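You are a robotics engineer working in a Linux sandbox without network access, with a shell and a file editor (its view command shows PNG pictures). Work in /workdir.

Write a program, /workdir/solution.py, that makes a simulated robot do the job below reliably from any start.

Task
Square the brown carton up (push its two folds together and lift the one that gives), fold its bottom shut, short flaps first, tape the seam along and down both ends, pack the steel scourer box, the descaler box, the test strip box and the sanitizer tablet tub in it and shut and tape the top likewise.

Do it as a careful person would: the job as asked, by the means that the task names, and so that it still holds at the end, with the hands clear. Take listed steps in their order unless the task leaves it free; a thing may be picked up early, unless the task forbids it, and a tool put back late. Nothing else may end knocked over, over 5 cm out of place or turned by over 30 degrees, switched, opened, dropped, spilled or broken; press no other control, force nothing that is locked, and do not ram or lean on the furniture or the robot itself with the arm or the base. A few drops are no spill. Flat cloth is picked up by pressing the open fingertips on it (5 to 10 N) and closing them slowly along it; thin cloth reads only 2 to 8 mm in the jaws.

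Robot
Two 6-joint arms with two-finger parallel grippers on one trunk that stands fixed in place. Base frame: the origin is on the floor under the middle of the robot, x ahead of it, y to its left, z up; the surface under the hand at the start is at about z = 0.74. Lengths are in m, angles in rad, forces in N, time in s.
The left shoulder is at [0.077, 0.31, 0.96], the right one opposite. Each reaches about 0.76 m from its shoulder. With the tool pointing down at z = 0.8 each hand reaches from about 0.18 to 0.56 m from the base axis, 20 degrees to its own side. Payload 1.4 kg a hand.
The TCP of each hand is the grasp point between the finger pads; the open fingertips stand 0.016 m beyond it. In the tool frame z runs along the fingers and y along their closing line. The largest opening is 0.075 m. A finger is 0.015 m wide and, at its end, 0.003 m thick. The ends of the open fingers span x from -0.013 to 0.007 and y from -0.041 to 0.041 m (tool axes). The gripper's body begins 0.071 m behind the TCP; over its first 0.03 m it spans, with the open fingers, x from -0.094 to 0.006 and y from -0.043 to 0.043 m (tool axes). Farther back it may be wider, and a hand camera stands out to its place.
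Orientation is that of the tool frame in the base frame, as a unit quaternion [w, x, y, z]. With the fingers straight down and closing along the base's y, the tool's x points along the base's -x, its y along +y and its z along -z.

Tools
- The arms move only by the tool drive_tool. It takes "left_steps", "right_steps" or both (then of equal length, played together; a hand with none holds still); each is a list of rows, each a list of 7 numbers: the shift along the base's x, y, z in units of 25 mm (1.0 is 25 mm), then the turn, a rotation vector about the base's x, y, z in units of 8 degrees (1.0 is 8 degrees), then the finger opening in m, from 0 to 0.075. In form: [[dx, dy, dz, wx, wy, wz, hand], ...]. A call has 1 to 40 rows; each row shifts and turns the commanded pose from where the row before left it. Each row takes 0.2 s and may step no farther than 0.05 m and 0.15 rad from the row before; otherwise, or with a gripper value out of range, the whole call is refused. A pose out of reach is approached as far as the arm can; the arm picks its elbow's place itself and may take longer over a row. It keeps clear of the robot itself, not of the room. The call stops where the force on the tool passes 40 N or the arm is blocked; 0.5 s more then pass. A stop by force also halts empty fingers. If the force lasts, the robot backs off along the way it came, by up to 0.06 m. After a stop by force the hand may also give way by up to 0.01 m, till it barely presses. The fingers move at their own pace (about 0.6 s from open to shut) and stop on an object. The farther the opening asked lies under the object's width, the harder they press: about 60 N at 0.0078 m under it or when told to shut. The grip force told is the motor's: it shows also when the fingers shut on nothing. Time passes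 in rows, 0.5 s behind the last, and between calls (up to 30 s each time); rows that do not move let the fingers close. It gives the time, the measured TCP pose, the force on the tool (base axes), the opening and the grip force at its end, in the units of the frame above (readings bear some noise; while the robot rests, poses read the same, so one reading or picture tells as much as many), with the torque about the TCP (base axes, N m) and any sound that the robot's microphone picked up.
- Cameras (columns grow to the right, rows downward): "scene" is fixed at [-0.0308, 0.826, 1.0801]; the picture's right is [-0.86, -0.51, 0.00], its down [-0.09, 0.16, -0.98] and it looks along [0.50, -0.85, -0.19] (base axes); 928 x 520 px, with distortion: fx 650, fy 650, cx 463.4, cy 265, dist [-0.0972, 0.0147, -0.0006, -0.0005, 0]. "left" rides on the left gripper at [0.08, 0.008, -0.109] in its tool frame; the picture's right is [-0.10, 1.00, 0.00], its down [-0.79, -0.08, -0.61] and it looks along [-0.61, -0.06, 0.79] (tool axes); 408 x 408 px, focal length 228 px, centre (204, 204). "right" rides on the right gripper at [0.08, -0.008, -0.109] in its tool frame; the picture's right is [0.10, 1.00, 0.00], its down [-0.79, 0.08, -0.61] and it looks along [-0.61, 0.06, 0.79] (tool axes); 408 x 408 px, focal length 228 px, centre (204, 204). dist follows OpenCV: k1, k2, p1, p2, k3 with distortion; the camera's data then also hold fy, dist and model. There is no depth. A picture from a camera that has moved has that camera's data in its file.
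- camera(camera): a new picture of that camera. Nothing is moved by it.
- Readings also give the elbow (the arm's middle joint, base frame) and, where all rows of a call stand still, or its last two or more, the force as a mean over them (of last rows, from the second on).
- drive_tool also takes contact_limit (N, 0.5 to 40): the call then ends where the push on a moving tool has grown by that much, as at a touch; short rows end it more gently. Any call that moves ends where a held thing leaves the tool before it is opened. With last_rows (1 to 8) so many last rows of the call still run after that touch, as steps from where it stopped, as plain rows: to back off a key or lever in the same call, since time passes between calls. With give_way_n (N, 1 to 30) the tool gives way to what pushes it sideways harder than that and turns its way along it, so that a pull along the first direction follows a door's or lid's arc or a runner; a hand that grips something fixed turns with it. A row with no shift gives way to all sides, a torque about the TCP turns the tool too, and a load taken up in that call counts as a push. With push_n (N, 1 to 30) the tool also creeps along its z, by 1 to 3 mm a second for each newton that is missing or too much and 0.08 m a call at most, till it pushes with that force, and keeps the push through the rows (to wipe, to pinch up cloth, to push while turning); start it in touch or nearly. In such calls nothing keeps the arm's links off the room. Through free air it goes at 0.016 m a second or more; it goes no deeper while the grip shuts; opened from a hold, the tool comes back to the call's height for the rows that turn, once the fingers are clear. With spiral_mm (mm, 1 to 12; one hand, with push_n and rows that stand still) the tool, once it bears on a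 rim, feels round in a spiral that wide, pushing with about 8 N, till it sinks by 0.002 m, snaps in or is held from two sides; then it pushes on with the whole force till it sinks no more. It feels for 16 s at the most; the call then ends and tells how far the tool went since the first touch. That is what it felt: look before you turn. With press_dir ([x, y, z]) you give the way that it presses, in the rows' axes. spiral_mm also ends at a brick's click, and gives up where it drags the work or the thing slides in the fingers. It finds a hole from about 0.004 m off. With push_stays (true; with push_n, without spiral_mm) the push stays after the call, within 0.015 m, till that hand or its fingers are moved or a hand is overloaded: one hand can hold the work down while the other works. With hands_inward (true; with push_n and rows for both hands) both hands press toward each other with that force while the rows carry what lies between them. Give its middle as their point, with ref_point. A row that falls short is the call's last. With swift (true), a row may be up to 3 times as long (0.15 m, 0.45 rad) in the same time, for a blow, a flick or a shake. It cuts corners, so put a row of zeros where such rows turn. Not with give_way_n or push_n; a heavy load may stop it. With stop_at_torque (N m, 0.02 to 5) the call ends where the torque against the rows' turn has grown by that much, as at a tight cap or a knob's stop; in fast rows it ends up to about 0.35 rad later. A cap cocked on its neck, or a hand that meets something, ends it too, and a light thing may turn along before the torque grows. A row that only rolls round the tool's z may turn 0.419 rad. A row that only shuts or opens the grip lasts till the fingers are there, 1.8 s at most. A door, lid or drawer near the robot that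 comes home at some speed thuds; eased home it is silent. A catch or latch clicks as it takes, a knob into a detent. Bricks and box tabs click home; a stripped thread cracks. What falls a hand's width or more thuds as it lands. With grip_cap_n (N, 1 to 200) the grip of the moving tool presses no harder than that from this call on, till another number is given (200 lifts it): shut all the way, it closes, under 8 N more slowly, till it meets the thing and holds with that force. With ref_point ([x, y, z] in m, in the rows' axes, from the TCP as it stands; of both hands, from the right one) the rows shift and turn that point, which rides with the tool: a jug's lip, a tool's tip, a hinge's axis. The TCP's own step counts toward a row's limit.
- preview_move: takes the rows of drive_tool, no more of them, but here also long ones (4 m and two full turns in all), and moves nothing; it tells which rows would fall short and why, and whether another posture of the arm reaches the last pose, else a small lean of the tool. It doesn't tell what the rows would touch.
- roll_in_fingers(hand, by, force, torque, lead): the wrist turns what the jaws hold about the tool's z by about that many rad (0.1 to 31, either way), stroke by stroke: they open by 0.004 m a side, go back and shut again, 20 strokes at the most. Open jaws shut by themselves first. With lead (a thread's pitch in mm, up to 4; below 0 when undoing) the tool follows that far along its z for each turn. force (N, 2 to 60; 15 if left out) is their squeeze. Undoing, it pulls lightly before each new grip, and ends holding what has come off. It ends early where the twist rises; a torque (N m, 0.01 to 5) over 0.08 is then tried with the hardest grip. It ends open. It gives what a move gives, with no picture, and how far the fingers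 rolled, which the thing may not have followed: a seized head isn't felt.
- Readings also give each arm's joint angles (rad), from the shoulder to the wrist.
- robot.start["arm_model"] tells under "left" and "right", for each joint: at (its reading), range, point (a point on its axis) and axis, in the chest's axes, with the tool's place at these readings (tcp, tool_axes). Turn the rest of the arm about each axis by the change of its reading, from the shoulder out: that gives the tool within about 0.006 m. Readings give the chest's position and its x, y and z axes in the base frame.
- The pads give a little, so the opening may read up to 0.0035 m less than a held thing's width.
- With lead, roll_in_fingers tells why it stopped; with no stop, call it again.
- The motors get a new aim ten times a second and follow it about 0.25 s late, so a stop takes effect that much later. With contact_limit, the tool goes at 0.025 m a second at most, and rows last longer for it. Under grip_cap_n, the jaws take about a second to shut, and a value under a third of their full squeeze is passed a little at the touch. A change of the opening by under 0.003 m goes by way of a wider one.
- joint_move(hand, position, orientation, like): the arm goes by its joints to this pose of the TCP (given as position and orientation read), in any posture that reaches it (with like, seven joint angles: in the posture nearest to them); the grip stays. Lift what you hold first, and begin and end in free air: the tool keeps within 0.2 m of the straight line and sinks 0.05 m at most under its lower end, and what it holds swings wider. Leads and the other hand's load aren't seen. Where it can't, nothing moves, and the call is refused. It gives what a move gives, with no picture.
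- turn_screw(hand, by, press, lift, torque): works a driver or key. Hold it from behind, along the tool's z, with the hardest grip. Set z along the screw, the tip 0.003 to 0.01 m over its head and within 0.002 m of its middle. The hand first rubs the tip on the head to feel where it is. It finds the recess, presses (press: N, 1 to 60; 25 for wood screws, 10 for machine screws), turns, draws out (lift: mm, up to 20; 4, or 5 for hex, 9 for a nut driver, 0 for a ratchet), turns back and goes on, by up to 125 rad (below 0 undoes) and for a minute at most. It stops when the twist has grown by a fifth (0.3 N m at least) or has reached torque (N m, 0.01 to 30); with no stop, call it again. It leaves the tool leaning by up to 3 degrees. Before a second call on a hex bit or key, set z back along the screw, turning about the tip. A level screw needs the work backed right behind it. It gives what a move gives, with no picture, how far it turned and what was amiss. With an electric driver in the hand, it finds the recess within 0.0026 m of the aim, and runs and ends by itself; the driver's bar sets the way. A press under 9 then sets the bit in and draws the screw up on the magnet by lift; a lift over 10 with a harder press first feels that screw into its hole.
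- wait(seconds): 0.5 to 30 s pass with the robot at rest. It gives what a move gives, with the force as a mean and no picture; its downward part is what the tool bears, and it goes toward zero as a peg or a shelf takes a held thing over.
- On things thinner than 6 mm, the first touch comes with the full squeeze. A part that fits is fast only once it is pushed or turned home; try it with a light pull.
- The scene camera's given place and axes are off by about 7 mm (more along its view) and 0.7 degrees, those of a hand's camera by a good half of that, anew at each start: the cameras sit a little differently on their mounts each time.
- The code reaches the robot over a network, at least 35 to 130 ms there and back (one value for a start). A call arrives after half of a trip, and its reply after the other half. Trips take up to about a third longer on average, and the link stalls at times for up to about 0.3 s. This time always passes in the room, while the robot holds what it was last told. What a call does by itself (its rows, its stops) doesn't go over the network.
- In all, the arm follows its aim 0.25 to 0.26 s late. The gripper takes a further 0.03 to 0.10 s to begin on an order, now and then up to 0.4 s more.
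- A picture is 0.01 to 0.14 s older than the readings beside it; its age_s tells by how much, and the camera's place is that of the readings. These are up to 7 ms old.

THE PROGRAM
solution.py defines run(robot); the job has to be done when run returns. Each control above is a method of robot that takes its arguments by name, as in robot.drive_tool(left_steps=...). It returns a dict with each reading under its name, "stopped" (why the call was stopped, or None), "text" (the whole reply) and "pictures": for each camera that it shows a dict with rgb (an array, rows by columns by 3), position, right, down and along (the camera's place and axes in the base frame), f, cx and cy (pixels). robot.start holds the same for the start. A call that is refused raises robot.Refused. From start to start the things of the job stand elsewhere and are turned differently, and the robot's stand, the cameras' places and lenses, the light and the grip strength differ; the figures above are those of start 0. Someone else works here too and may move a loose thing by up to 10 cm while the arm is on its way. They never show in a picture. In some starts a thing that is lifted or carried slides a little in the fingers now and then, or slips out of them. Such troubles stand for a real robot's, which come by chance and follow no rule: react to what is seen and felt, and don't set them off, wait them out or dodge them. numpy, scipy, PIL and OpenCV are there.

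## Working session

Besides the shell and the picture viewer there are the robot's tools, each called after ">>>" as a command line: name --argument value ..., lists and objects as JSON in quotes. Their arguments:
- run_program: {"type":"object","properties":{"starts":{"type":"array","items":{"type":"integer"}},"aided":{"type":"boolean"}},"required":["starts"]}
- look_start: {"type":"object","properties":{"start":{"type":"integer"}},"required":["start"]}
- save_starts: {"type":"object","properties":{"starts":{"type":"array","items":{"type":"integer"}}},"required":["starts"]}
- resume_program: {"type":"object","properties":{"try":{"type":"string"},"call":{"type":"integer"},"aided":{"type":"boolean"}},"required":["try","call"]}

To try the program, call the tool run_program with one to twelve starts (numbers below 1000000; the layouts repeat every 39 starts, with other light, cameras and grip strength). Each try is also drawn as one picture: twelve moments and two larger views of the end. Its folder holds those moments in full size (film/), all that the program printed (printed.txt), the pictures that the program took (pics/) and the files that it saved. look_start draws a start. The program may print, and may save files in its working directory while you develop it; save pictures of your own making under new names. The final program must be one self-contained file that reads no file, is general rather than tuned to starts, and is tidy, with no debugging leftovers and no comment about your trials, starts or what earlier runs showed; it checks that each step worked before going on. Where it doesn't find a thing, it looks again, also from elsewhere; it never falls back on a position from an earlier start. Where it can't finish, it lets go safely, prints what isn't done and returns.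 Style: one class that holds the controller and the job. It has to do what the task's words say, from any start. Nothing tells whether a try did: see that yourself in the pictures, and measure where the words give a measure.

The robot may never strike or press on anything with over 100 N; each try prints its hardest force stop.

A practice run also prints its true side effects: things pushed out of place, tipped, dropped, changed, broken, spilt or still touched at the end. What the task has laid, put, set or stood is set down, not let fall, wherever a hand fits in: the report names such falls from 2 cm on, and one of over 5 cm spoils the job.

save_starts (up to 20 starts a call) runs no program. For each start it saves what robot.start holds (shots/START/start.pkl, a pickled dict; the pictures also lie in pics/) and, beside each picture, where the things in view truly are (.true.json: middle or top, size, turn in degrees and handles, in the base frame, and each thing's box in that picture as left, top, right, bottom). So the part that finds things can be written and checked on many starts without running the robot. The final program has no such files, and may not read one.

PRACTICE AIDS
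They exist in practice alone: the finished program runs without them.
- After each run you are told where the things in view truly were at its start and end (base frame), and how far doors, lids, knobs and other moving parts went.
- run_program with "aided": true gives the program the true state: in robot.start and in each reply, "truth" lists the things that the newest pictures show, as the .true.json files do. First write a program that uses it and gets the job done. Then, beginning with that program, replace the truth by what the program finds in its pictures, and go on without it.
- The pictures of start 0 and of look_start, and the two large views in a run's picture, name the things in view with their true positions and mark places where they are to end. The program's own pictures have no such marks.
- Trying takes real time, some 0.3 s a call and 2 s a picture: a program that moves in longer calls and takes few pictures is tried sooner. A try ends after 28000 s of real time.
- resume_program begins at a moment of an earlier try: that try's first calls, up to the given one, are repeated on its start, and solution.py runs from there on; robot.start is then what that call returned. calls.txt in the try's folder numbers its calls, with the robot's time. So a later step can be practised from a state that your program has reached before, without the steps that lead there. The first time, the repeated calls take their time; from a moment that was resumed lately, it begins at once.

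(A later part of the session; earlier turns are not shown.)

```bash
cd /workdir; cat src/a_head.py
```

```text
import contextlib
import functools
import itertools
import re

import cv2
import numpy as np
from scipy.ndimage import binary_fill_holes, map_coordinates
from scipy.optimize import least_squares
from scipy.spatial.transform import Rotation

SIDE = {'left': 1, 'right': -1}
TABLE = 0.74
UP = np.array([0, 0, 1.0])
DOWN = np.diag([-1.0, 1, -1])
CORNERS = np.array(list(itertools.product((0, 1.0), repeat=3)))

# Arm: link frames, joint limits, joint stiffness (N m / rad) and the lag that friction causes (rad).
FLANGE = np.array([[0, 0, 1], [0, 1, 0], [-1, 0, 0.0]])
WRIST_TO_TCP = np.array([0.044, 0, 0.1663])
LOW = np.array([-2.5, -1.536, 0.3, -1.536, -1.536, -2.059])
HIGH = np.array([2.5, 2.059, 3.054, 1.536, 1.536, 2.059])
LEVER = np.array([0.45, 0.45, 0.35, 0.25, 0.18, 0.06])
STIFFNESS = np.array([80, 80, 80, 10, 10, 10.0])
LAG = np.radians([0.22, 0.1, 0.62, 0.8, 0.8, 0.72])
OPEN = 0.075
TIP = np.array([0.005, 0, 0.016])
OUTER_TIP = TIP - [0, OPEN / 2, 0]
CAMERA = np.array([0.08, 0, -0.109])

# Views of the flat carton that tell most about each arm's errors: distance, dip, swing and roll.
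SURVEY = {'right': ((0.44, 55, -40, 40), (0.34, 40, -50, -60), (0.34, 70, -10, 50), (0.38, 45, 30, 80), (0.42, 40, 45, 10)),
          'left': ((0.44, 45, -20, -80), (0.42, 40, 25, -70), (0.26, 45, 20, 30), (0.42, 40, -40, 30), (0.44, 55, -55, 40))}

# Balls (x, y, z, radius) that cover one finger, from its pad outward, and the rest of the hand.
FINGER_BALLS = np.array([(-3, 2, 11, 5), (-3, 3, 0, 7), (-5, 6, -18, 11), (-25, 5, -18, 9), (-7, 8, -38, 14), (-30, 8, -38, 14), (-50, 6, -40, 10),
                         (-8, 11, -60, 15), (-35, 11, -60, 15), (-62, 10, -58, 13), (-85, 10, -60, 11)]) / 1000
HAND_BALLS = np.array([*itertools.product((-77, -44, -11), (-27, 0, 27), [-85], [19]), (-44, 0, -115, 33), (-44, 0, -145, 33),
                       (-44, 0, -180, 34), (15, 0, -125, 10), (40, 0, -125, 10), (62, 0, -125, 10), (87, 0, -120, 21)]) / 1000
TOOL_BALLS = np.r_[FINGER_BALLS, FINGER_BALLS * [1, -1, 1, 1], HAND_BALLS]

# Outlines of the open fingertips in the right hand's picture (px), and the points that they start from.
TIP_OUTLINES = (np.array([(-21, 25), (-3, 0), (0, 0), (2, 2), (3, 12), (1, 27)], float),
                np.array([(-7, 27), (-7, 11), (-3.5, 1.5), (-1, 0), (2, 0.5), (16, 25)], float))
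TIP_POINTS = np.array([[0.0068, -0.0385, 0.0145], [0.0066, 0.0397, 0.0145]])
HAND_OUTLINE = np.array([(142, 165), (110, 195), (45, 243), (2, 300), (60, 408), (340, 408), (385, 298), (272, 176),
                         (252, 180), (252, 300), (205, 300), (195, 272), (143, 268), (151, 185)], float)

# Views of the squared carton, tried in turn.
CARTON_VIEWS = (dict(left=(0.45, 42, -25, -70), right=(0.41, 40, 0, 0)), dict(left=(0.45, 50, -10, 0), right=(0.36, 48, 25, -20)))

# Carton: inner length and width, height of the long walls, flap length, board thickness.
LENGTH, WIDTH, HEIGHT, FLAP, BOARD = 0.24, 0.17, 0.112, 0.086, 0.0035
END, FLANK = LENGTH / 2 + BOARD, WIDTH / 2 + BOARD

WORK_SPOT = np.array([0.39, -0.2, -1.3])

# Things to pack: their size, and their place in the carton, along and across it. The short flaps pass over the low ones.
ITEMS = {'steel scourer box': (0.095, 0.055, 0.045), 'descaler box': (0.09, 0.05, 0.036), 'test strip box': (0.075, 0.04, 0.026),
         'sanitizer tablet tub': (0.05, 0.05, 0.045)}
BERTHS = dict(zip(ITEMS, ((0, 0.031), (-0.074, -0.036), (0.081, -0.038), (0.0075, -0.035))))

# Hue (degrees), saturation, and how strictly other hues are left out.
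COLOURS = {'card': (35, 0.36, 0.8), 'gun': (2, 0.8, 1.6), 'floor': (15, 0.4, 2.5),
           **dict(zip(ITEMS, ((218, 0.45, 1), (134, 0.25, 0.7), (49, 0.75, 1.5), (-10, 0.6, 1.6))))}

# Tape gun, in its own axes: x from the handle to the nose, z up as it lies.
GUN_HEIGHT, GUN_WEIGHT, GUN_MIDDLE, HANDLE_WIDTH = 0.029, 4.5, np.array([0.02, 0, 0]), 0.022
ROLL, ROLLER, ROLLER_RADIUS = np.array([0.0376, 0.0077, 0]), np.array([0.1405, -0.05, 0]), 0.013
GUN_BALLS = np.array([(-138, -17, 0, 18), (-105, -17, 0, 18), (-70, -17, 0, 18), (-35, -17, 0, 18), (105, -35, 0, 28),
                      *[(37 + 32 * np.cos(a), 7.5 + 32 * np.sin(a), 0, 29) for a in np.arange(6) * np.pi / 3],
                      (140, -50, 15, 14), (140, -50, -15, 14), (127, -25, 15, 14), (127, -25, -15, 14)]) / 1000


def turn(vector):
    return Rotation.from_rotvec(np.asarray(vector, float)).as_matrix()


def turn_vector(matrix):
    return Rotation.from_matrix(matrix).as_rotvec()


def axis_turn(axis, angle):
    R = np.zeros(np.shape(angle) + (3, 3))
    i, k = (axis + 1) % 3, (axis + 2) % 3
    R[..., axis, axis] = 1
    R[..., i, i] = R[..., k, k] = np.cos(angle)
    R[..., k, i] = np.sin(angle)
    R[..., i, k] = -R[..., k, i]
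    return R


rx, ry, rz = (functools.partial(axis_turn, axis) for axis in range(3))


def rad(degrees):
    return np.radians(degrees)


def unit(v):
    return np.asarray(v, float) / np.linalg.norm(v)


def heading(a):
    return np.array([np.cos(a), np.sin(a), 0])


def frame(z, x):
    """The orientation with this z axis whose x axis is nearest to the given one."""
    z = unit(z)
    x = unit(x - z * (z @ x))
    return np.c_[x, np.cross(z, x), z]


def arm_base(hand):
    return np.array([0.06, 0.3 * SIDE[hand], 0.96])


def forward(hand, joints):
    """TCP position, tool orientation and the shoulder, elbow and two wrist points, for one or many sets of joint angles."""
    a = joints.T
    swung = rz(a[0])
    upper, fore, last = (swung @ ry(angle) for angle in (a[1], a[1] + a[2] - np.pi / 2, a[1] + a[2] + a[3] - np.pi / 2))
    shoulder = arm_base(hand) + 0.02 * swung[..., 0]
    elbow = shoulder + 0.264 * upper[..., 2]
    pitch = elbow + fore @ [0.245, 0, 0.06]
    wrist = pitch + 0.074 * last[..., 0]
    R = last @ rz(a[4]) @ rx(a[5]) @ FLANGE
    return wrist + R @ WRIST_TO_TCP, R, (shoulder, elbow, pitch, wrist, fore[..., 2], last[..., 2])


def inverse(hand, p, R):
    """Joint angles for one or many TCP poses. If a pose is too far away, the elbow bends backward."""
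    x, y, z = (p - R @ WRIST_TO_TCP - arm_base(hand)).T
    yaw = np.arctan2(y, x)
    M = np.moveaxis(rz(-yaw) @ R @ FLANGE.T, (-2, -1), (0, 1))
    pitch = np.arctan2(-M[2, 0], M[0, 0])
    pitch += 2 * np.pi * (pitch < -np.pi / 2)
    r, z = np.hypot(x, y) - 0.02 - 0.074 * np.cos(pitch), z + 0.074 * np.sin(pitch)
    upper, fore = 0.264, np.hypot(0.245, 0.06)
    c = (r * r + z * z - upper ** 2 - fore ** 2) / (2 * upper * fore)
    bend = np.arccos(np.clip(c, -1, 1)) - 3 * np.maximum(c - 1, 0)
    shoulder = np.arctan2(r, z) - np.arctan2(fore * np.sin(bend), upper + fore * np.cos(bend))
    elbow = bend + np.arctan2(0.06, 0.245)
    return np.array([yaw, shoulder, elbow, pitch - shoulder - elbow + np.pi / 2,
                     np.arcsin(np.clip(M[1, 0], -1, 1)), np.arctan2(-M[1, 2], M[1, 1])]).T


def jacobian(hand, a, at):
    """Velocity and turn rate of the tool point `at` for each joint."""
    p, R, (shoulder, elbow, pitch, wrist, _, swing) = forward(hand, a)
    side = rz(a[0])[:, 1]
    axes = np.array([UP, side, side, side, swing, R[:, 2]])
    pivots = np.array([arm_base(hand), shoulder, elbow, pitch, wrist, wrist])
    return np.c_[np.cross(axes, p + R @ at - pivots), axes].T


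def friction(a):
    """How far each joint lags behind its command. The shoulder's friction grows with its load."""
    reach = 0.264 * np.sin(a[1]) + 0.252 * np.sin(a[1] + a[2] - 0.24)
    return LAG + [0, rad(2.6) * abs(reach), 0, 0, 0, 0]


def arm_balls(hand, joints, openings, held):
    """Balls that cover an arm in each of several postures: their centres, their radii and the gap that each should keep."""
    p, R, (shoulder, elbow, pitch, wrist, fore, swing) = forward(hand, joints)
    tool = np.r_[TOOL_BALLS, held]
    spread = np.r_[np.repeat([0.5, -0.5], len(FINGER_BALLS)), np.zeros(len(HAND_BALLS) + len(held))]
    centres = p[:, None] + (tool[:, :3] + np.outer(openings, spread)[..., None] * [0, 1, 0]) @ R.transpose(0, 2, 1)
    links = [shoulder + f * (elbow - shoulder) for f in (0.5, 0.75, 1)] + [wrist + 0.04 * swing]
    links += [pitch + f * (elbow + 0.06 * fore - pitch) for f in np.linspace(0, 1, 6)]
    keep = np.r_[np.clip(-0.25 * TOOL_BALLS[:, 2] - 0.002, -0.005, 0.015), np.full(len(held), -0.012), np.full(len(links), 0.02)]
    return np.concatenate([centres, np.stack(links, 1)], 1), np.r_[tool[:, 3], np.full(len(links), 0.04)], keep


def distances(points, others):
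    """From each point to each of the others, in each of several postures."""
    squares = (points ** 2).sum(-1)[..., None] + (others ** 2).sum(-1)[..., None, :] - 2 * points @ others.swapaxes(-1, -2)
    return np.sqrt(np.abs(squares))


def gaps(points, slabs):
    """The distance of each point from the nearest block. With a leading axis, each set of points has its own blocks."""
    edges = slabs[..., [4, 2, 1], :] - slabs[..., :1, :]
    size = np.linalg.norm(edges, axis=-1, keepdims=True)
    axes = edges / size
    middle = axes @ (slabs[..., 0, :] + slabs[..., 7, :])[..., None] / 2
    along = axes.reshape(*axes.shape[:-3], -1, 3) @ points.swapaxes(-1, -2)
    beyond = np.abs(along.reshape(*along.shape[:-2], -1, 3, along.shape[-1]) - middle) - size / 2
    return (np.sqrt((np.maximum(beyond, 0) ** 2).sum(-2)) + np.minimum(beyond.max(-2), 0)).min(-2)


def block(centre, size, axes=np.eye(3)):
    edges = (axes * size).T
    return slab(centre - edges.sum(0) / 2, *edges)


def slab(corner, a, b, c):
    """The eight corners of the block that three edges span."""
    return corner + CORNERS @ np.array([a, b, c])


def drum(centre, radius, height):
    return np.array([centre + radius * heading(a) + z * UP for a in np.arange(16) * np.pi / 8 for z in (-height / 2, height / 2)])


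def carton_slabs(corner, bottom, top):
    """Walls and flaps about the carton's middle: x along the long walls, z from bottom to top.

    `corner` is the angle between the walls, `bottom` and `top` how far the four flaps are folded in.
    """
    long, short = np.array([LENGTH, 0, 0]), WIDTH * heading(-corner)
    start, slabs = -(long + short) / 2, []
    for k, side in enumerate((long, short, -long, -short)):
        along = unit(side)
        out = np.array([-along[1], along[0], 0])
        half = HEIGHT / 2 - k % 2 * 0.004
        slabs.append(slab(start - half * UP, side, 2 * half * UP, BOARD * out))
        for end, fold in ((-UP, bottom[k]), (UP, top[k])):
            way, face = np.cos(fold) * end - np.sin(fold) * out, np.cos(fold) * out + np.sin(fold) * end
            hinge = start + half * end + BOARD / 2 * out + 0.003 * along
            slabs.append(slab(hinge - BOARD / 2 * face, side - 0.006 * along, FLAP * way, BOARD * face))
        start = start + side
    return np.array(slabs)


def carton_model(x, y, yaw, roll, corner, bottom, top):
    """The carton on the table. `yaw` points along the long walls to the right, `roll` turns it about that line."""
    slabs = carton_slabs(corner, bottom, top) @ (rz(yaw) @ rx(roll)).T
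    return slabs + [x, y, TABLE - slabs[..., 2].min()]


def flat_carton(x, y, yaw):
    return carton_model(x, y, yaw, -np.pi / 2, rad(2), np.zeros(4), np.zeros(4))


def pairs(long, short):
    """Fold angles of the four flaps of one end, from degrees."""
    return rad([long, short, long, short])


def gun_slabs(x, y, yaw):
    parts = (((-0.088, -0.02, 0), (0.13, 0.022, 0.028)), (ROLL, (0.11, 0.11, 0.054)), ((0.12, -0.04, 0), (0.07, 0.05, 0.056)))
    return np.array([block(np.array(centre), size) for centre, size in parts]) @ rz(yaw).T + [x, y, TABLE + GUN_HEIGHT]


def gun_reds(x, y, yaw):
    """The red parts of the tape gun: the hub of its roll, and its handle."""
    parts = drum(ROLL + 0.0245 * UP, 0.0375, 0.001), block(np.array([-0.0875, -0.02, 0]), (0.127, 0.021, 0.027))
    return [part @ rz(yaw).T + [x, y, TABLE + GUN_HEIGHT] for part in parts]


def item_pieces(size, x, y, yaw):
    """The coloured part of an item: a whole box, or the lid of the round tub."""
    if size[0] == size[1]:
        return [drum(np.array([x, y, TABLE + size[2] - 0.0065]), size[0] / 2 - 0.0005, 0.011)]
    return [block(np.array([x, y, TABLE + size[2] / 2]), size, rz(yaw))]


def leaflet(x, y, yaw):
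    """The leaning sheet, from the middle of its foot."""
    axes = rz(yaw) @ rx(rad(64))
    return [block([x, y, TABLE] + 0.148 * axes[:, 1], (0.425, 0.296, 0.003), axes)]


def pointing(way, dip, swing=0, roll=0):
    """A tool along this level direction, dipped, swung about the vertical and rolled, all in degrees."""
    return rz(np.arctan2(way[1], way[0]) + rad(swing)) @ ry(rad(dip)) @ FLANGE @ rz(rad(roll))


def blend(ends, f):
    """Values between the first and the second half of `ends`."""
    first, last = np.reshape(ends, (2, -1))
    return first + f * (last - first)


PLATFORM = block([-0.04, 0, 0.7], [0.404, 0.88, 0.32])[None]
MAST = np.array([(-0.04, 0, z) for z in np.arange(0.88, 1.3, 0.04)])

# How the right hand holds the gun: the point on the handle and the tool's orientation, in the gun's axes.
TO_CARRY = np.array([-0.07, -0.019, -0.005]), ry(rad(-25)) @ DOWN
TO_TAPE = np.array([-0.052, -0.019, -0.005]), ry(rad(-20)) @ DOWN @ rz(np.pi)


def project(view, points, eye=None):
    position, axes = eye or view['eye']
    q = (points - position) @ axes
    return q[..., :2] / np.maximum(q[..., 2:], 0.01) * view['f'] + [view['cx'], view['cy']]


def on_plane(view, pixels, height):
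    """Where the rays through these pixels meet a level plane."""
    position, axes = view['eye']
    rays = np.concatenate([(pixels - [view['cx'], view['cy']]) / view['f'], np.ones_like(pixels[..., :1])], -1) @ axes.T
    return position + rays * (height - position[2]) / np.minimum(rays[..., 2:], -1e-6)


def in_sight(view, points):
    """The pixels of these points, and whether the picture shows them."""
    pixels = project(view, points)
    return pixels, sample(view['hidden'], pixels, order=0, mode='constant', cval=1) == 0


def sample(image, pixels, **options):
    return map_coordinates(image, np.moveaxis(pixels[..., ::-1], -1, 0), **{'order': 1, 'mode': 'nearest', **options})


def tint(view, colour):
    """How much each pixel has of one of the COLOURS: 0 for grey and other hues, 1 for the full colour."""
    if colour not in view:
        hue, saturation, strictness = COLOURS[colour]
        chroma = view['chroma'] * np.exp(-1j * rad(hue)) / saturation
        tiles = 2 * np.maximum(tint(view, 'floor') - 0.35, 0) if colour == 'card' else 0
        share = np.clip(chroma.real - strictness * np.abs(chroma.imag) - tiles, 0, 1.2)
        view[colour] = np.maximum(share, 0.8 * binary_fill_holes(share > 0.5) * (colour in ITEMS))
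    return view[colour]


def outline(view, pieces, eye=None, step=5):
    """Points on the silhouette of these convex pieces, as (corner, corner, fraction), with their normals and pixels."""
    height, width = view['rgb'].shape[:2]
    covered = np.zeros((2 * height, 2 * width), np.uint8)
    points = np.concatenate(pieces)
    corners, first, places = np.clip(project(view, points, eye), -3000, 3000), 0, []
    for piece in pieces:
        hull = first + cv2.convexHull(corners[first:first + len(piece)].astype(np.float32), returnPoints=False)[:, 0]
        cv2.fillConvexPoly(covered, np.int32(np.round(corners[hull] * 32)), 1, 8, 4)
        ring = np.r_[hull, hull[0]]
        arc = np.r_[0, np.cumsum(np.linalg.norm(np.diff(corners[ring], axis=0), axis=1))]
        at = np.interp(np.arange(step / 2, arc[-1], step), arc, np.arange(len(ring)))
        places.append(np.c_[ring[at.astype(int)], ring[at.astype(int) + 1], at % 1])
        first += len(piece)
    places = np.concatenate(places)
    edges = corners[places[:, 1].astype(int)] - corners[places[:, 0].astype(int)]
    normals = edges[:, ::-1] * [1, -1] / np.linalg.norm(edges, axis=1, keepdims=True)
    pixels = project(view, on_edges(pieces, places), eye)
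    keep = ((pixels > 3) & (pixels < [width - 4, height - 4])).all(1)
    for off in (0.8, 2.5):
        keep &= sample(covered, 2 * (pixels + off * normals), order=0) == 0
    return places[keep], normals[keep], pixels[keep]


def on_edges(pieces, places):
    a, b = np.concatenate(pieces)[places[:, :2].astype(int).T]
    return a + places[:, 2:] * (b - a)


def find_edges(view, colour, pixels, normals, reach):
    """How far along each normal the colour ends, and whether it does."""
    steps = np.arange(-reach - 2, reach + 2.1, 0.5)
    line = pixels[:, None] + normals[:, None] * steps[:, None]
    value, blind = sample(tint(view, colour), line), sample(view['hidden'], line, order=0, mode='constant', cval=1)
    drop, steps = value[:, :-6] - value[:, 6:], steps[3:-3]
    drop[(blind[:, :-6] | blind[:, 6:] > 0) | (value[:, 6:] > 0.45)] = 0
    best = np.argmax(drop * np.exp(-0.5 * (steps / reach / 1.5) ** 2), 1)
    strength = drop[np.arange(len(best)), best]
    weight = np.clip(drop - strength[:, None] / 2, 0, None) * (np.abs(steps - steps[best][:, None]) <= 2.5)
    return (weight * steps).sum(1) / (weight.sum(1) + 1e-9), (strength > 0.4) & (np.abs(steps[best]) < reach)


def contrast(views, colour, pieces, shifts, grid):
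    """How well the silhouette parts this colour from others, at each of these shifts, which lie `grid` apart."""
    score = np.zeros(len(shifts))
    for view in views:
        band = max(2, round(0.6 * grid * view['f'] / np.linalg.norm(view['eye'][0] - pieces[0][0])))
        if (colour, band) not in view:
            blurred = cv2.GaussianBlur(tint(view, colour), (0, 0), band / 2)
            view[colour, band] = np.pad((np.minimum(blurred, 0.8) - 0.4) * (1 - view['hidden']), 1)
        image = view[colour, band]
        places, normals, _ = outline(view, pieces, step=2 * band)
        pixels = project(view, on_edges(pieces, places) + shifts[:, None]) + 1.5
        for off, weight in ((-2.5, 0.5), (-1, 1), (1, -1)):
            x, y = np.clip(pixels + off * band * normals, 0, len(image) - 1).astype(int).T
            score += weight * band * image[y, x].sum(0)
    return score


def coverage(views, colour, pieces):
    """How many pixels of this colour the silhouette covers, less those of other colours."""
    score = 0
    for view in views:
        covered = np.zeros_like(view['hidden'])
        for piece in pieces:
            cv2.fillConvexPoly(covered, cv2.convexHull(np.int32(np.clip(project(view, piece), -3000, 3000) * 16)), 1, 8, 4)
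        score += (np.minimum(tint(view, colour) / 0.4, 2) - 1)[covered > view['hidden']].sum()
    return score


def search(views, colour, shape, middle, extent, grid, yaws):
    """The best contrast that the shape has on a grid round `middle`, and its x, y and yaw there."""
    steps = np.arange(-extent, extent + 1e-6, grid)
    shifts = np.array([(x, y, 0) for x in steps for y in steps])
    scores = np.array([contrast(views, colour, shape(*middle[:2], yaw), shifts, grid) for yaw in yaws])
    k, i = np.unravel_index(scores.argmax(), scores.shape)
    return scores.max(), np.r_[middle[:2] + shifts[i, :2], yaws[k]]


def fit_outline(views, colour, scene, guess, leeway, reaches):
    """Fit the parameters from which `scene` makes pieces and camera poses, so that the silhouettes lie on the colour's edges.

    Gives the parameters, their covariance, and how many of the silhouettes' points are in view and how many of them on an edge.
    """
    x, spread = np.asarray(guess, float), np.diag(np.square(leeway))
    for reach in reaches:
        pieces, eyes = scene(x)
        marks, in_view = [], 0
        for view, eye in zip(views, eyes):
            places, normals, pixels = outline(view, pieces, eye, 4)
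            offsets, found = find_edges(view, colour, pixels, normals, reach)
            marks.append((places[found], normals[found], (pixels + normals * offsets[:, None])[found]))
            in_view += np.sum(sample(view['hidden'], pixels, order=0) == 0)

        def misfit(x):
            pieces, eyes = scene(x)
            return np.concatenate([((project(view, on_edges(pieces, places), eye) - seen) * normals).sum(1)
                                   for view, eye, (places, normals, seen) in zip(views, eyes, marks)] + [(x - guess) / leeway])

        def loss(squares):
            scale = np.r_[np.full(len(squares) - len(x), max(0.7, reach / 4) ** 2), np.full(len(x), 1e6)]
            return np.array([scale * np.log1p(squares / scale), 1 / (1 + squares / scale), 0 * squares])

        fit = least_squares(misfit, x, x_scale=leeway, loss=loss, max_nfev=6)
        x, spread = fit.x, np.linalg.inv(fit.jac.T @ fit.jac)
    return x, spread, in_view, np.sum(np.abs(fit.fun[:-len(x)]) < 1.5)


def fit_shape(views, colour, shape, guess, leeway, reaches=(8, 4, 3)):
    """The shape's parameters that fit these views, how many points of its silhouette lie on an edge, and their share of those in view."""
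    x, _, in_view, matched = fit_outline(views, colour, lambda x: (shape(*x), [view['eye'] for view in views]), guess, leeway, reaches)
    return x, matched, matched / max(in_view, 1)


def find_fingertips(view):
    """Pixels of the two open fingertips, or None where they do not stand out from what is behind them."""
    mirror = -SIDE[view['hand']]
    grey, found = view['rgb'].max(2).astype(np.float32)[:, ::mirror], []
    for shape, best in zip(TIP_OUTLINES, ((141, 171), (265, 181))):
        along = np.linspace(0, len(shape) - 1, 400)
        line = np.c_[[np.interp(along, range(len(shape)), c) for c in shape.T]].T
        arc = np.r_[0, np.cumsum(np.linalg.norm(np.diff(line, axis=0), axis=1))]
        line = line[np.searchsorted(arc, np.arange(0.5, arc[-1]))]
        normals = np.gradient(line, axis=0) @ [[0, -1], [1, 0]]
        normals /= np.linalg.norm(normals, axis=1, keepdims=True)
        for reach, step in ((22, 1), (1.2, 0.1)):
            tries = np.stack(np.meshgrid(*[np.arange(-reach, reach + 0.01, step)] * 2), -1).reshape(-1, 1, 2) + best
            outer, inner = sample(grey, tries + line + normals), sample(grey, tries + line - normals)
            contrast = ((outer - inner) / (outer + inner + 20)).mean(1)
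            best = tries[contrast.argmax(), 0]
        if contrast.max() < 0.2:
            return None
        found.append(best if mirror > 0 else [len(grey[0]) - 1 - best[0], best[1]])
    return np.array(found)


class Failed(Exception):
    """A step of the job did not work."""
```

```bash
cd /workdir; cat src/c_see.py src/g_job.py
```

```text
    # ------------------------------------------------------------------ cameras and calibration

    def look(self, hand):
        """A picture of a hand's camera, with its colours balanced on the grey gripper."""
        view = dict(self.robot.camera(camera=hand)['pictures'][hand], hand=hand, joints=self.read_joints(hand), open=self.opening[hand] == OPEN)
        p, R, _ = forward(hand, view['joints'])
        view['mount'] = R.T @ (view['position'] - p), R.T @ np.c_[view['right'], view['down'], view['along']]
        other = 'left' if hand == 'right' else 'right'
        view['other arm'] = self.balls(other, self.read_joints(other)[None], [self.opening[other]])
        return self.placed(view)

    def placed(self, view):
        """The view with the camera's place in the room, and with a mask of what the robot itself hides."""
        grey = np.median(view['rgb'][310:400, 120:290], (0, 1)) + 1
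        rgb = view['rgb'] / (grey / grey[1]) ** 0.6
        view['chroma'] = rgb @ np.exp(2j * np.pi / 3 * np.arange(3)) / (rgb.mean(2) + 25)
        view['eye'] = position, axes = self.eye(view)
        hand = np.int32(HAND_OUTLINE if view['hand'] == 'right' else HAND_OUTLINE * [-1, 1] + [407, 0])
        hidden = cv2.fillPoly(np.zeros(view['rgb'].shape[:2], np.uint8), [hand if view['open'] else cv2.convexHull(hand)], 1)
        (_, right, _), (front, left, top) = PLATFORM[0, [0, 7]]
        x, y, _ = np.moveaxis(on_plane(view, np.dstack(np.indices(hidden.shape)[::-1]), top), 2, 0)
        hidden[(x < front + 0.01) & (y > right) & (y < left)] = 1
        (centres,), radii, _ = view['other arm']
        for pixel, radius, depth in zip(project(view, centres), radii, (centres - position) @ axes[:, 2]):
            if depth > 0.1:
                cv2.circle(hidden, np.int32(pixel).tolist(), int(view['f'] * radius / depth), 1, -1)
        view['hidden'] = cv2.dilate(hidden, np.ones((9, 9), np.uint8))
        return view

    def look_at(self, target, **angles):
        """Bring cameras to about this distance, dip, swing and roll, with the target in the free part of their pictures."""
        def plan(*x):
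            return {hand: [dict(p=target, R=pointing(self.outward(hand, target), *lean) @ ry(rad(15)), w=OPEN, spare=0.04,
                                at=CAMERA + distance * ry(rad(-15))[:, 2])] for hand, (distance, *lean) in zip(angles, np.reshape(x, (-1, 4)))}

        paths = self.planned(plan, np.ravel([*angles.values()]), [0.04, 10, 12, 25] * len(angles))
        self.travel(**{hand: path[0] for hand, path in paths.items()})
        return [self.look(hand) for hand in angles]

    def mounted(self, view, errors):
        place, axes = view['mount']
        return place + axes @ errors[9:12], axes @ turn(errors[12:15])

    def eye(self, view, errors=None):
        errors = self.errors[view['hand']] if errors is None else errors
        p, R = self.place(view['hand'], view['joints'], errors=errors)
        place, axes = self.mounted(view, errors)
        return p + R @ place, R @ axes

    def sight_flat(self, view, flat):
        """The camera's pose as the flat carton's outline gives it, if the carton lies at `flat`, with the weight of that."""
        position, axes = view['eye']
        pieces = flat_carton(*flat)

        def scene(x):
            return pieces, [(position + x[:3], turn(x[3:]) @ axes)]

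        x, spread, in_view, matched = fit_outline([view], 'card', scene, np.zeros(6), np.repeat([0.012, 0.05], 3), (14, 8, 4, 3))
        if matched < max(35, 0.6 * in_view):
            return None
        spread = spread / 2 + np.diag(np.repeat([0.0007, 0.002], 3) ** 2)
        return view, flat, scene(x)[1][0], np.linalg.cholesky(np.linalg.inv(spread)).T

    def adjust(self, sightings, fingertips, flat):
        """Fit both arms' errors and the flat carton's pose to all sightings of it and of the fingertips."""
        leeway = np.r_[np.tile(np.r_[[0.012] * 3, [0.04] * 3, [0.03] * 3, 0.004, 0.004, 0.006, [0.007] * 3], 2), 0.1, 0.1, 0.3]
        prior = np.r_[np.zeros(30), flat]

        def misfit(x):
            errors, parts = dict(zip(SIDE, x[:30].reshape(2, 15))), []
            for view, then, (position, axes), weight in sightings:
                back = rz(then[2] - x[32])
                p, R = self.eye(view, errors[view['hand']])
                p = back @ (p - [x[30], x[31], 0]) + [then[0], then[1], 0]
                parts.append(weight @ np.r_[p - position, turn_vector(back @ R @ axes.T)])
            for view, pixels in fingertips:
                points = TIP_POINTS * [1, -SIDE[view['hand']], 1]
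                parts.append((project(view, points, self.mounted(view, errors[view['hand']])) - pixels).ravel() / 0.8)
            for hand, joints in self.first_joints.items():
                parts.append((self.place(hand, joints, errors=errors[hand])[0] - forward(hand, joints)[0]) / [0.004, 0.004, 0.003])
            return np.concatenate([*parts, (x - prior) / leeway])

        fit = least_squares(misfit, np.r_[self.errors['left'], self.errors['right'], flat], x_scale=leeway, loss='soft_l1', f_scale=2)
        self.errors = dict(zip(SIDE, fit.x[:30].reshape(2, 15)))
        return fit.x[30:], np.linalg.norm(fit.fun[:6 * len(sightings)].reshape(-1, 6), axis=1)

    def calibrate(self, views, flat):
        """Find the arms' errors from these views of the flat carton, and tell where it lies."""
        fingertips = [(view, pixels) for view in views if (pixels := find_fingertips(view)) is not None]
        guesses = [search([view], 'card', flat_carton, flat, 0.06, 0.01, flat[2] + rad(np.arange(-12, 13, 4)))[1] for view in views]
        for _ in range(2):
            sightings = [sighting for sighting in map(self.sight_flat, views, guesses) if sighting]
            while True:
                if min(sum(view['hand'] == hand for view, *_ in sightings) for hand in SIDE) < 3:
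                    raise Failed('the flat carton cannot be made out')
                flat, misfits = self.adjust(sightings, fingertips, flat)
                if misfits.max() < 9:
                    break
                del sightings[misfits.argmax()]
            views, guesses = [self.placed(view) for view in views], [flat] * len(views)
        return flat

    # ------------------------------------------------------------------ finding things

    def survey(self):
        """Calibrate both arms on the flat carton, and find the table's edge, the leaflet, the gun and the items."""
        self.obstacles['unseen'] = [block([0.5, 0, TABLE], [1, 2, 0.12])]
        self.park(*SIDE)
        flat, views = WORK_SPOT, []
        for hand, angles in SURVEY.items():
            for angle in angles:
                views += self.look_at(np.r_[flat[:2], TABLE], **{hand: angle})
                if len(views) in (1, len(angles)):
                    _, flat = search(views, 'card', flat_carton, WORK_SPOT + 0.04, 0.24, 0.02, rad(np.arange(-135, -35, 6)))
            if hand == 'right':
                self.park(hand)
        x, y, yaw = self.calibrate(views, flat)
        self.note_carton(x=x, y=y, yaw=yaw, roll=-np.pi / 2, corner=rad(2), bottom=np.zeros(4), top=np.zeros(4))
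        self.make_out_table(views)
        self.find_gun(np.array([x + 0.05, y - 0.27, 0]), views[:len(SURVEY['right'])])
        self.find_items(views)
        self.park('left')
        del self.obstacles['unseen']

    def make_out_table(self, views):
        """Find where the floor shows in front of the table, and the white leaflet behind the carton."""
        grid = np.stack(np.meshgrid(np.arange(0.15, 0.55, 0.005), np.arange(-0.35, 0.1, 0.01), [TABLE], indexing='ij'), -1)[:, :, 0]
        ending = np.zeros(len(grid) - 3)
        for view in views:
            pixels, shown = in_sight(view, grid)
            floor = sample(tint(view, 'floor'), pixels) > 0.6
            ending += (floor[:-3] & ~floor[3:] & shown[:-3] & shown[3:]).sum(1)
            card = view['rgb'][(tint(view, 'card') > 0.6) & (view['hidden'] == 0)]
            view['paper'] = np.clip((view['rgb'].min(2) / np.median(card.mean(1)) - 1.2) / 0.35, 0, 1.2) if len(card) else 0.0 * view['hidden']
        self.edge = grid[ending.argmax() + 2, 0, 0] if ending.max() > 20 else PLATFORM[..., 0].max()
        _, guess = search(views, 'paper', leaflet, np.array([0.68, self.carton['y']]), 0.15, 0.015, rad(np.arange(-115, -64, 5)))
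        self.obstacles['leaflet'] = leaflet(*fit_shape(views, 'paper', leaflet, guess, (0.02, 0.02, 0.1))[0])

    def make_out_gun(self, views, near):
        """Note the gun if these views show it about there; tells whether they do."""
        _, guess = search(views, 'gun', gun_reds, near, 0.14, 0.01, near[2] + rad(np.arange(-36, 37, 6)))
        pose, matched, share = fit_shape(views, 'gun', gun_reds, guess, (0.02, 0.02, 0.2))
        found = matched >= 40 and share > 0.5 and any(in_sight(view, gun_reds(*pose)[1])[1].mean() > 0.3 for view in views)
        if found:
            self.note_gun(pose)
        return found

    def find_gun(self, near, views=()):
        """Find the gun about there, from more and more places if need be."""
        if views and self.make_out_gun(views, near):
            return
        for angle, turned in (((0.36, 65, 0, -70), 0), ((0.36, 65, 0, 70), 70), ((0.42, 50, 0, 0), -70)):
            with contextlib.suppress(Failed):
                views = self.look_at(np.r_[near[:2], TABLE], right=angle)
                if self.make_out_gun(views, near) or self.make_out_gun(views, near + [0, 0, rad(turned)]):
                    return
        raise Failed('the tape gun cannot be found')

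    def make_out_item(self, views, name, beyond=0):
        """Note the item where these views show it best, if that is `beyond` its noted place; tells whether they show it."""
        length, width, height = ITEMS[name]
        noted, finds = self.items.get(name), []
        lying = [((length, width, height), 1)] + [((length, height, width), 0.7)] * (length > width and noted is not None)
        for view in views:
            _, _, stats, centroids = cv2.connectedComponentsWithStats(np.uint8(tint(view, name) > 0.5) * (1 - view['hidden']))
            for area, p in zip(stats[1:, 4], on_plane(view, centroids[1:], TABLE + 0.7 * height)):
                pixel, moved = np.linalg.norm(p - view['eye'][0]) / view['f'], np.linalg.norm((p - noted[0])[:2]) if noted else np.inf
                if not (0.25 < area * pixel ** 2 / (length * width) < 4 and pixel < 0.003 and 0.1 < p[0] < 0.9):
                    continue
                if gaps(p[None], gun_slabs(*self.gun)) < 0.03 or beyond and moved > 0.15:
                    continue
                for size, trust in lying:
                    shape = functools.partial(item_pieces, size)
                    _, guess = search([view], name, shape, p, 0.03, 0.005, rad(np.arange(0, 180 if length > width else 1, 15)))
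                    pose, matched, share = fit_shape([view], name, shape, guess, (0.02, 0.02, 0.3), (5, 3, 2))
                    whole = in_sight(view, shape(*pose)[0])[1].mean()
                    if matched >= 8 and share > 0.65 and whole > (0.45 if moved < 0.04 else 0.8):
                        finds.append((trust * whole * share ** 2 / pixel / (1 + (moved > 0.15)), pose, size))
        if finds:
            _, (x, y, yaw), size = max(finds, key=lambda find: find[0])
            if not beyond or np.linalg.norm(noted[0][:2] - [x, y]) > beyond:
                self.note_item(name, np.array([x, y, TABLE]), yaw, size)
        return bool(finds)

    def find_items(self, views=()):
        """Find the items that are still to be packed, from more and more places if need be."""
        missing = [name for name in self.unpacked if not self.make_out_item(views, name)]
        beside = self.carton_axes()[0][1] + 0.28
        for hand, x, y, angle in (('left', 0.54, beside, (0.36, 60, 0, -70)), ('left', 0.28, beside, (0.33, 75, -10, 0)),
                                  ('left', 0.45, beside + 0.1, (0.42, 65, 0, 40)), ('right', 0.45, beside - 0.3, (0.42, 60, 0, 0))):
            if missing:
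                with contextlib.suppress(Failed):
                    views = self.look_at(np.array([x, y, TABLE]), **{hand: angle})
                    missing = [name for name in missing if not self.make_out_item(views, name)]
        if missing:
            raise Failed(f'the {missing[0]} cannot be found')

    def make_out_carton(self, views, otherwise):
        """Note the carton's pose and folds as these views show them; tells whether they do.

        `otherwise` holds the ways in which it may differ from what is believed of it.
        """
        finds = []
        for changes in ({}, *otherwise):
            state = {**self.carton, **changes}
            for extent, grid, swing in ((0.12, 0.015, 35), (0.03, 0.0075, 14)):
                score, (state['x'], state['y'], state['yaw']) = search(
                    views, 'card', lambda x, y, yaw: carton_model(**dict(state, x=x, y=y, yaw=yaw)),
                    np.array([state['x'], state['y']]), extent, grid, state['yaw'] + rad(np.arange(-swing, swing + 1, 7)))
            finds.append((score, state))
        _, state = max(finds, key=lambda find: find[0])
        standing, end = abs(np.cos(state['roll'])) > 0.5, 'top' if np.cos(state['roll']) > 0 else 'bottom'

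        def shape(x, y, yaw, corner, *folds):
            return carton_model(**dict(state, x=x, y=y, yaw=yaw, corner=corner, **{end: folds}))

        x = np.r_[state['x'], state['y'], state['yaw'], state['corner'], state[end]]
        leeway = np.r_[0.02, 0.02, 0.2, 0.04 if self.squared else 0.2, np.full(4, 0.03)]
        x, *_ = fit_shape(views, 'card', shape, x, leeway, (10, 5))
        for k in (4, 6) if standing else ():
            tries = [np.r_[x[:k], angle, x[k + 1:]] for angle in (x[k], *rad(np.arange(0, 91, 10)))]
            scores = [coverage(views, 'card', shape(*y)) + 100 * (y is tries[0]) for y in tries]
            x = tries[np.argmax(scores)]
        x, matched, share = fit_shape(views, 'card', shape, x, leeway, (5, 3))
        self.info = matched, round(share, 2)
        if matched < 50 or share < 0.5:
            return False
        self.note_carton(**dict(state, x=x[0], y=x[1], yaw=x[2], corner=x[3], **{end: x[4:]}))
        return True

    def find_carton(self, *otherwise):
        """Look at the carton with each free hand, and at what else shows."""
        hands = [hand for hand in SIDE if not len(self.held[hand])]
        for angles in CARTON_VIEWS:
            views = self.look_at(self.model().mean((0, 1)), **{hand: angles[hand] for hand in hands})
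            if self.make_out_carton(views, otherwise):
                for name in self.unpacked:
                    self.make_out_item(views, name, beyond=0.03)
                return views
        raise Failed('the carton cannot be made out')

    # ------------------------------------------------------------------ the job

    def attempt(self, step, *arguments):
        """Run a step and tell whether it got through. If not, the hands are taken back."""
        try:
            step(*arguments)
            return True
        except (Failed, self.robot.Refused) as failure:
            print(f'Trouble: {failure}.')
            self.withdraw()
            return False

    def insist(self, step, *arguments):
        if not any(self.attempt(step, *arguments) for _ in range(3)):
            raise Failed('a step has failed three times')

    def square(self):
        for _ in range(4):
            self.attempt(self.square_up)
            self.find_carton(*(dict(corner=rad(angle)) for angle in (2, 30, 55, 75, 88)))
            if self.carton['corner'] > rad(78):
                self.squared = True
                return
        raise Failed('the carton does not stay square')

    def roll_to(self, roll):
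        for _ in range(5):
            before = self.carton['roll']
            if abs(before - roll) < 0.1:
                return
            self.attempt(self.lay_down if abs(np.cos(before)) > 0.5 else self.stand_up)
            self.find_carton(dict(roll=before), dict(roll=before - np.pi / 2))
        raise Failed('the carton does not turn over')

    def fold_flaps(self):
        end = self.upper_end()
        for _ in range(4):
            if self.carton[end][::2].max() < rad(20):
                self.attempt(self.fold_short_flaps, 158 if self.unpacked else 141)
                self.find_carton()
            self.attempt(self.fold_long_flaps)
            self.find_carton()
            if self.carton[end][::2].min() > rad(38):
                return
        raise Failed('the flaps do not stay folded')

    def on_carton(self, step):
        """Try a step on the carton up to three times, with a new look after each failure."""
        for _ in range(3):
            if self.attempt(step):
                return
            self.find_carton()
        raise Failed('a step has failed three times')

    def tape(self):
        """Tape the right half of the seam and the right end, turn the carton round and do the same again."""
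        for half in range(2):
            self.on_carton(self.tape_seam)
            self.on_carton(self.tape_end)
            self.insist(self.put_gun, self.gun_stand)
            self.find_carton()
            if not half:
                self.turn_round()

    def pack(self):
        self.find_items()
        self.park('left')
        for _ in range(16):
            if not self.unpacked:
                return self.find_carton()
            if not self.attempt(self.pack_next):
                self.find_items()
        raise Failed(f'the {self.unpacked[0]} cannot be packed')

    def return_gun(self):
        for _ in range(3):
            self.insist(self.put_gun, self.gun_home)
            self.move(rows=2, right=dict(w=OPEN))
            self.find_gun(self.gun_home, [self.look('right')])
            off = self.gun - self.gun_home
            if np.linalg.norm(off[:2]) < 0.025 and abs(off[2]) < rad(15):
                return self.park(*SIDE)
        raise Failed('the tape gun does not come to lie in its place')

    def stages(self):
        return [('finding the things', self.insist, self.survey), ('laying the tape gun ready', self.insist, self.stand_gun),
                ('squaring the carton up', self.square), ('turning its bottom up', self.roll_to, -np.pi),
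                ('folding its bottom shut', self.fold_flaps), ('taping its bottom', self.tape),
                ('standing it upright', self.roll_to, -2 * np.pi), ('packing it', self.pack),
                ('folding its top shut', self.fold_flaps), ('taping its top', self.tape), ('putting the tape gun back', self.return_gun)]

    def work(self):
        """Do the job. Where it cannot be finished, put the gun back, take the hands away and tell what is left."""
        stages = self.stages()
        for k, (_, step, *arguments) in enumerate(stages):
            try:
                step(*arguments)
            except Exception as failure:
                print(f'Giving up: {failure}. Not done:', '; '.join(name for name, *_ in stages[k:]) + '.')
                self.attempt(self.withdraw)
                if self.gun_home is not None:
                    self.attempt(self.return_gun)
                self.attempt(self.park, *SIDE)
                return
        print('The carton is packed, shut and taped.')
```

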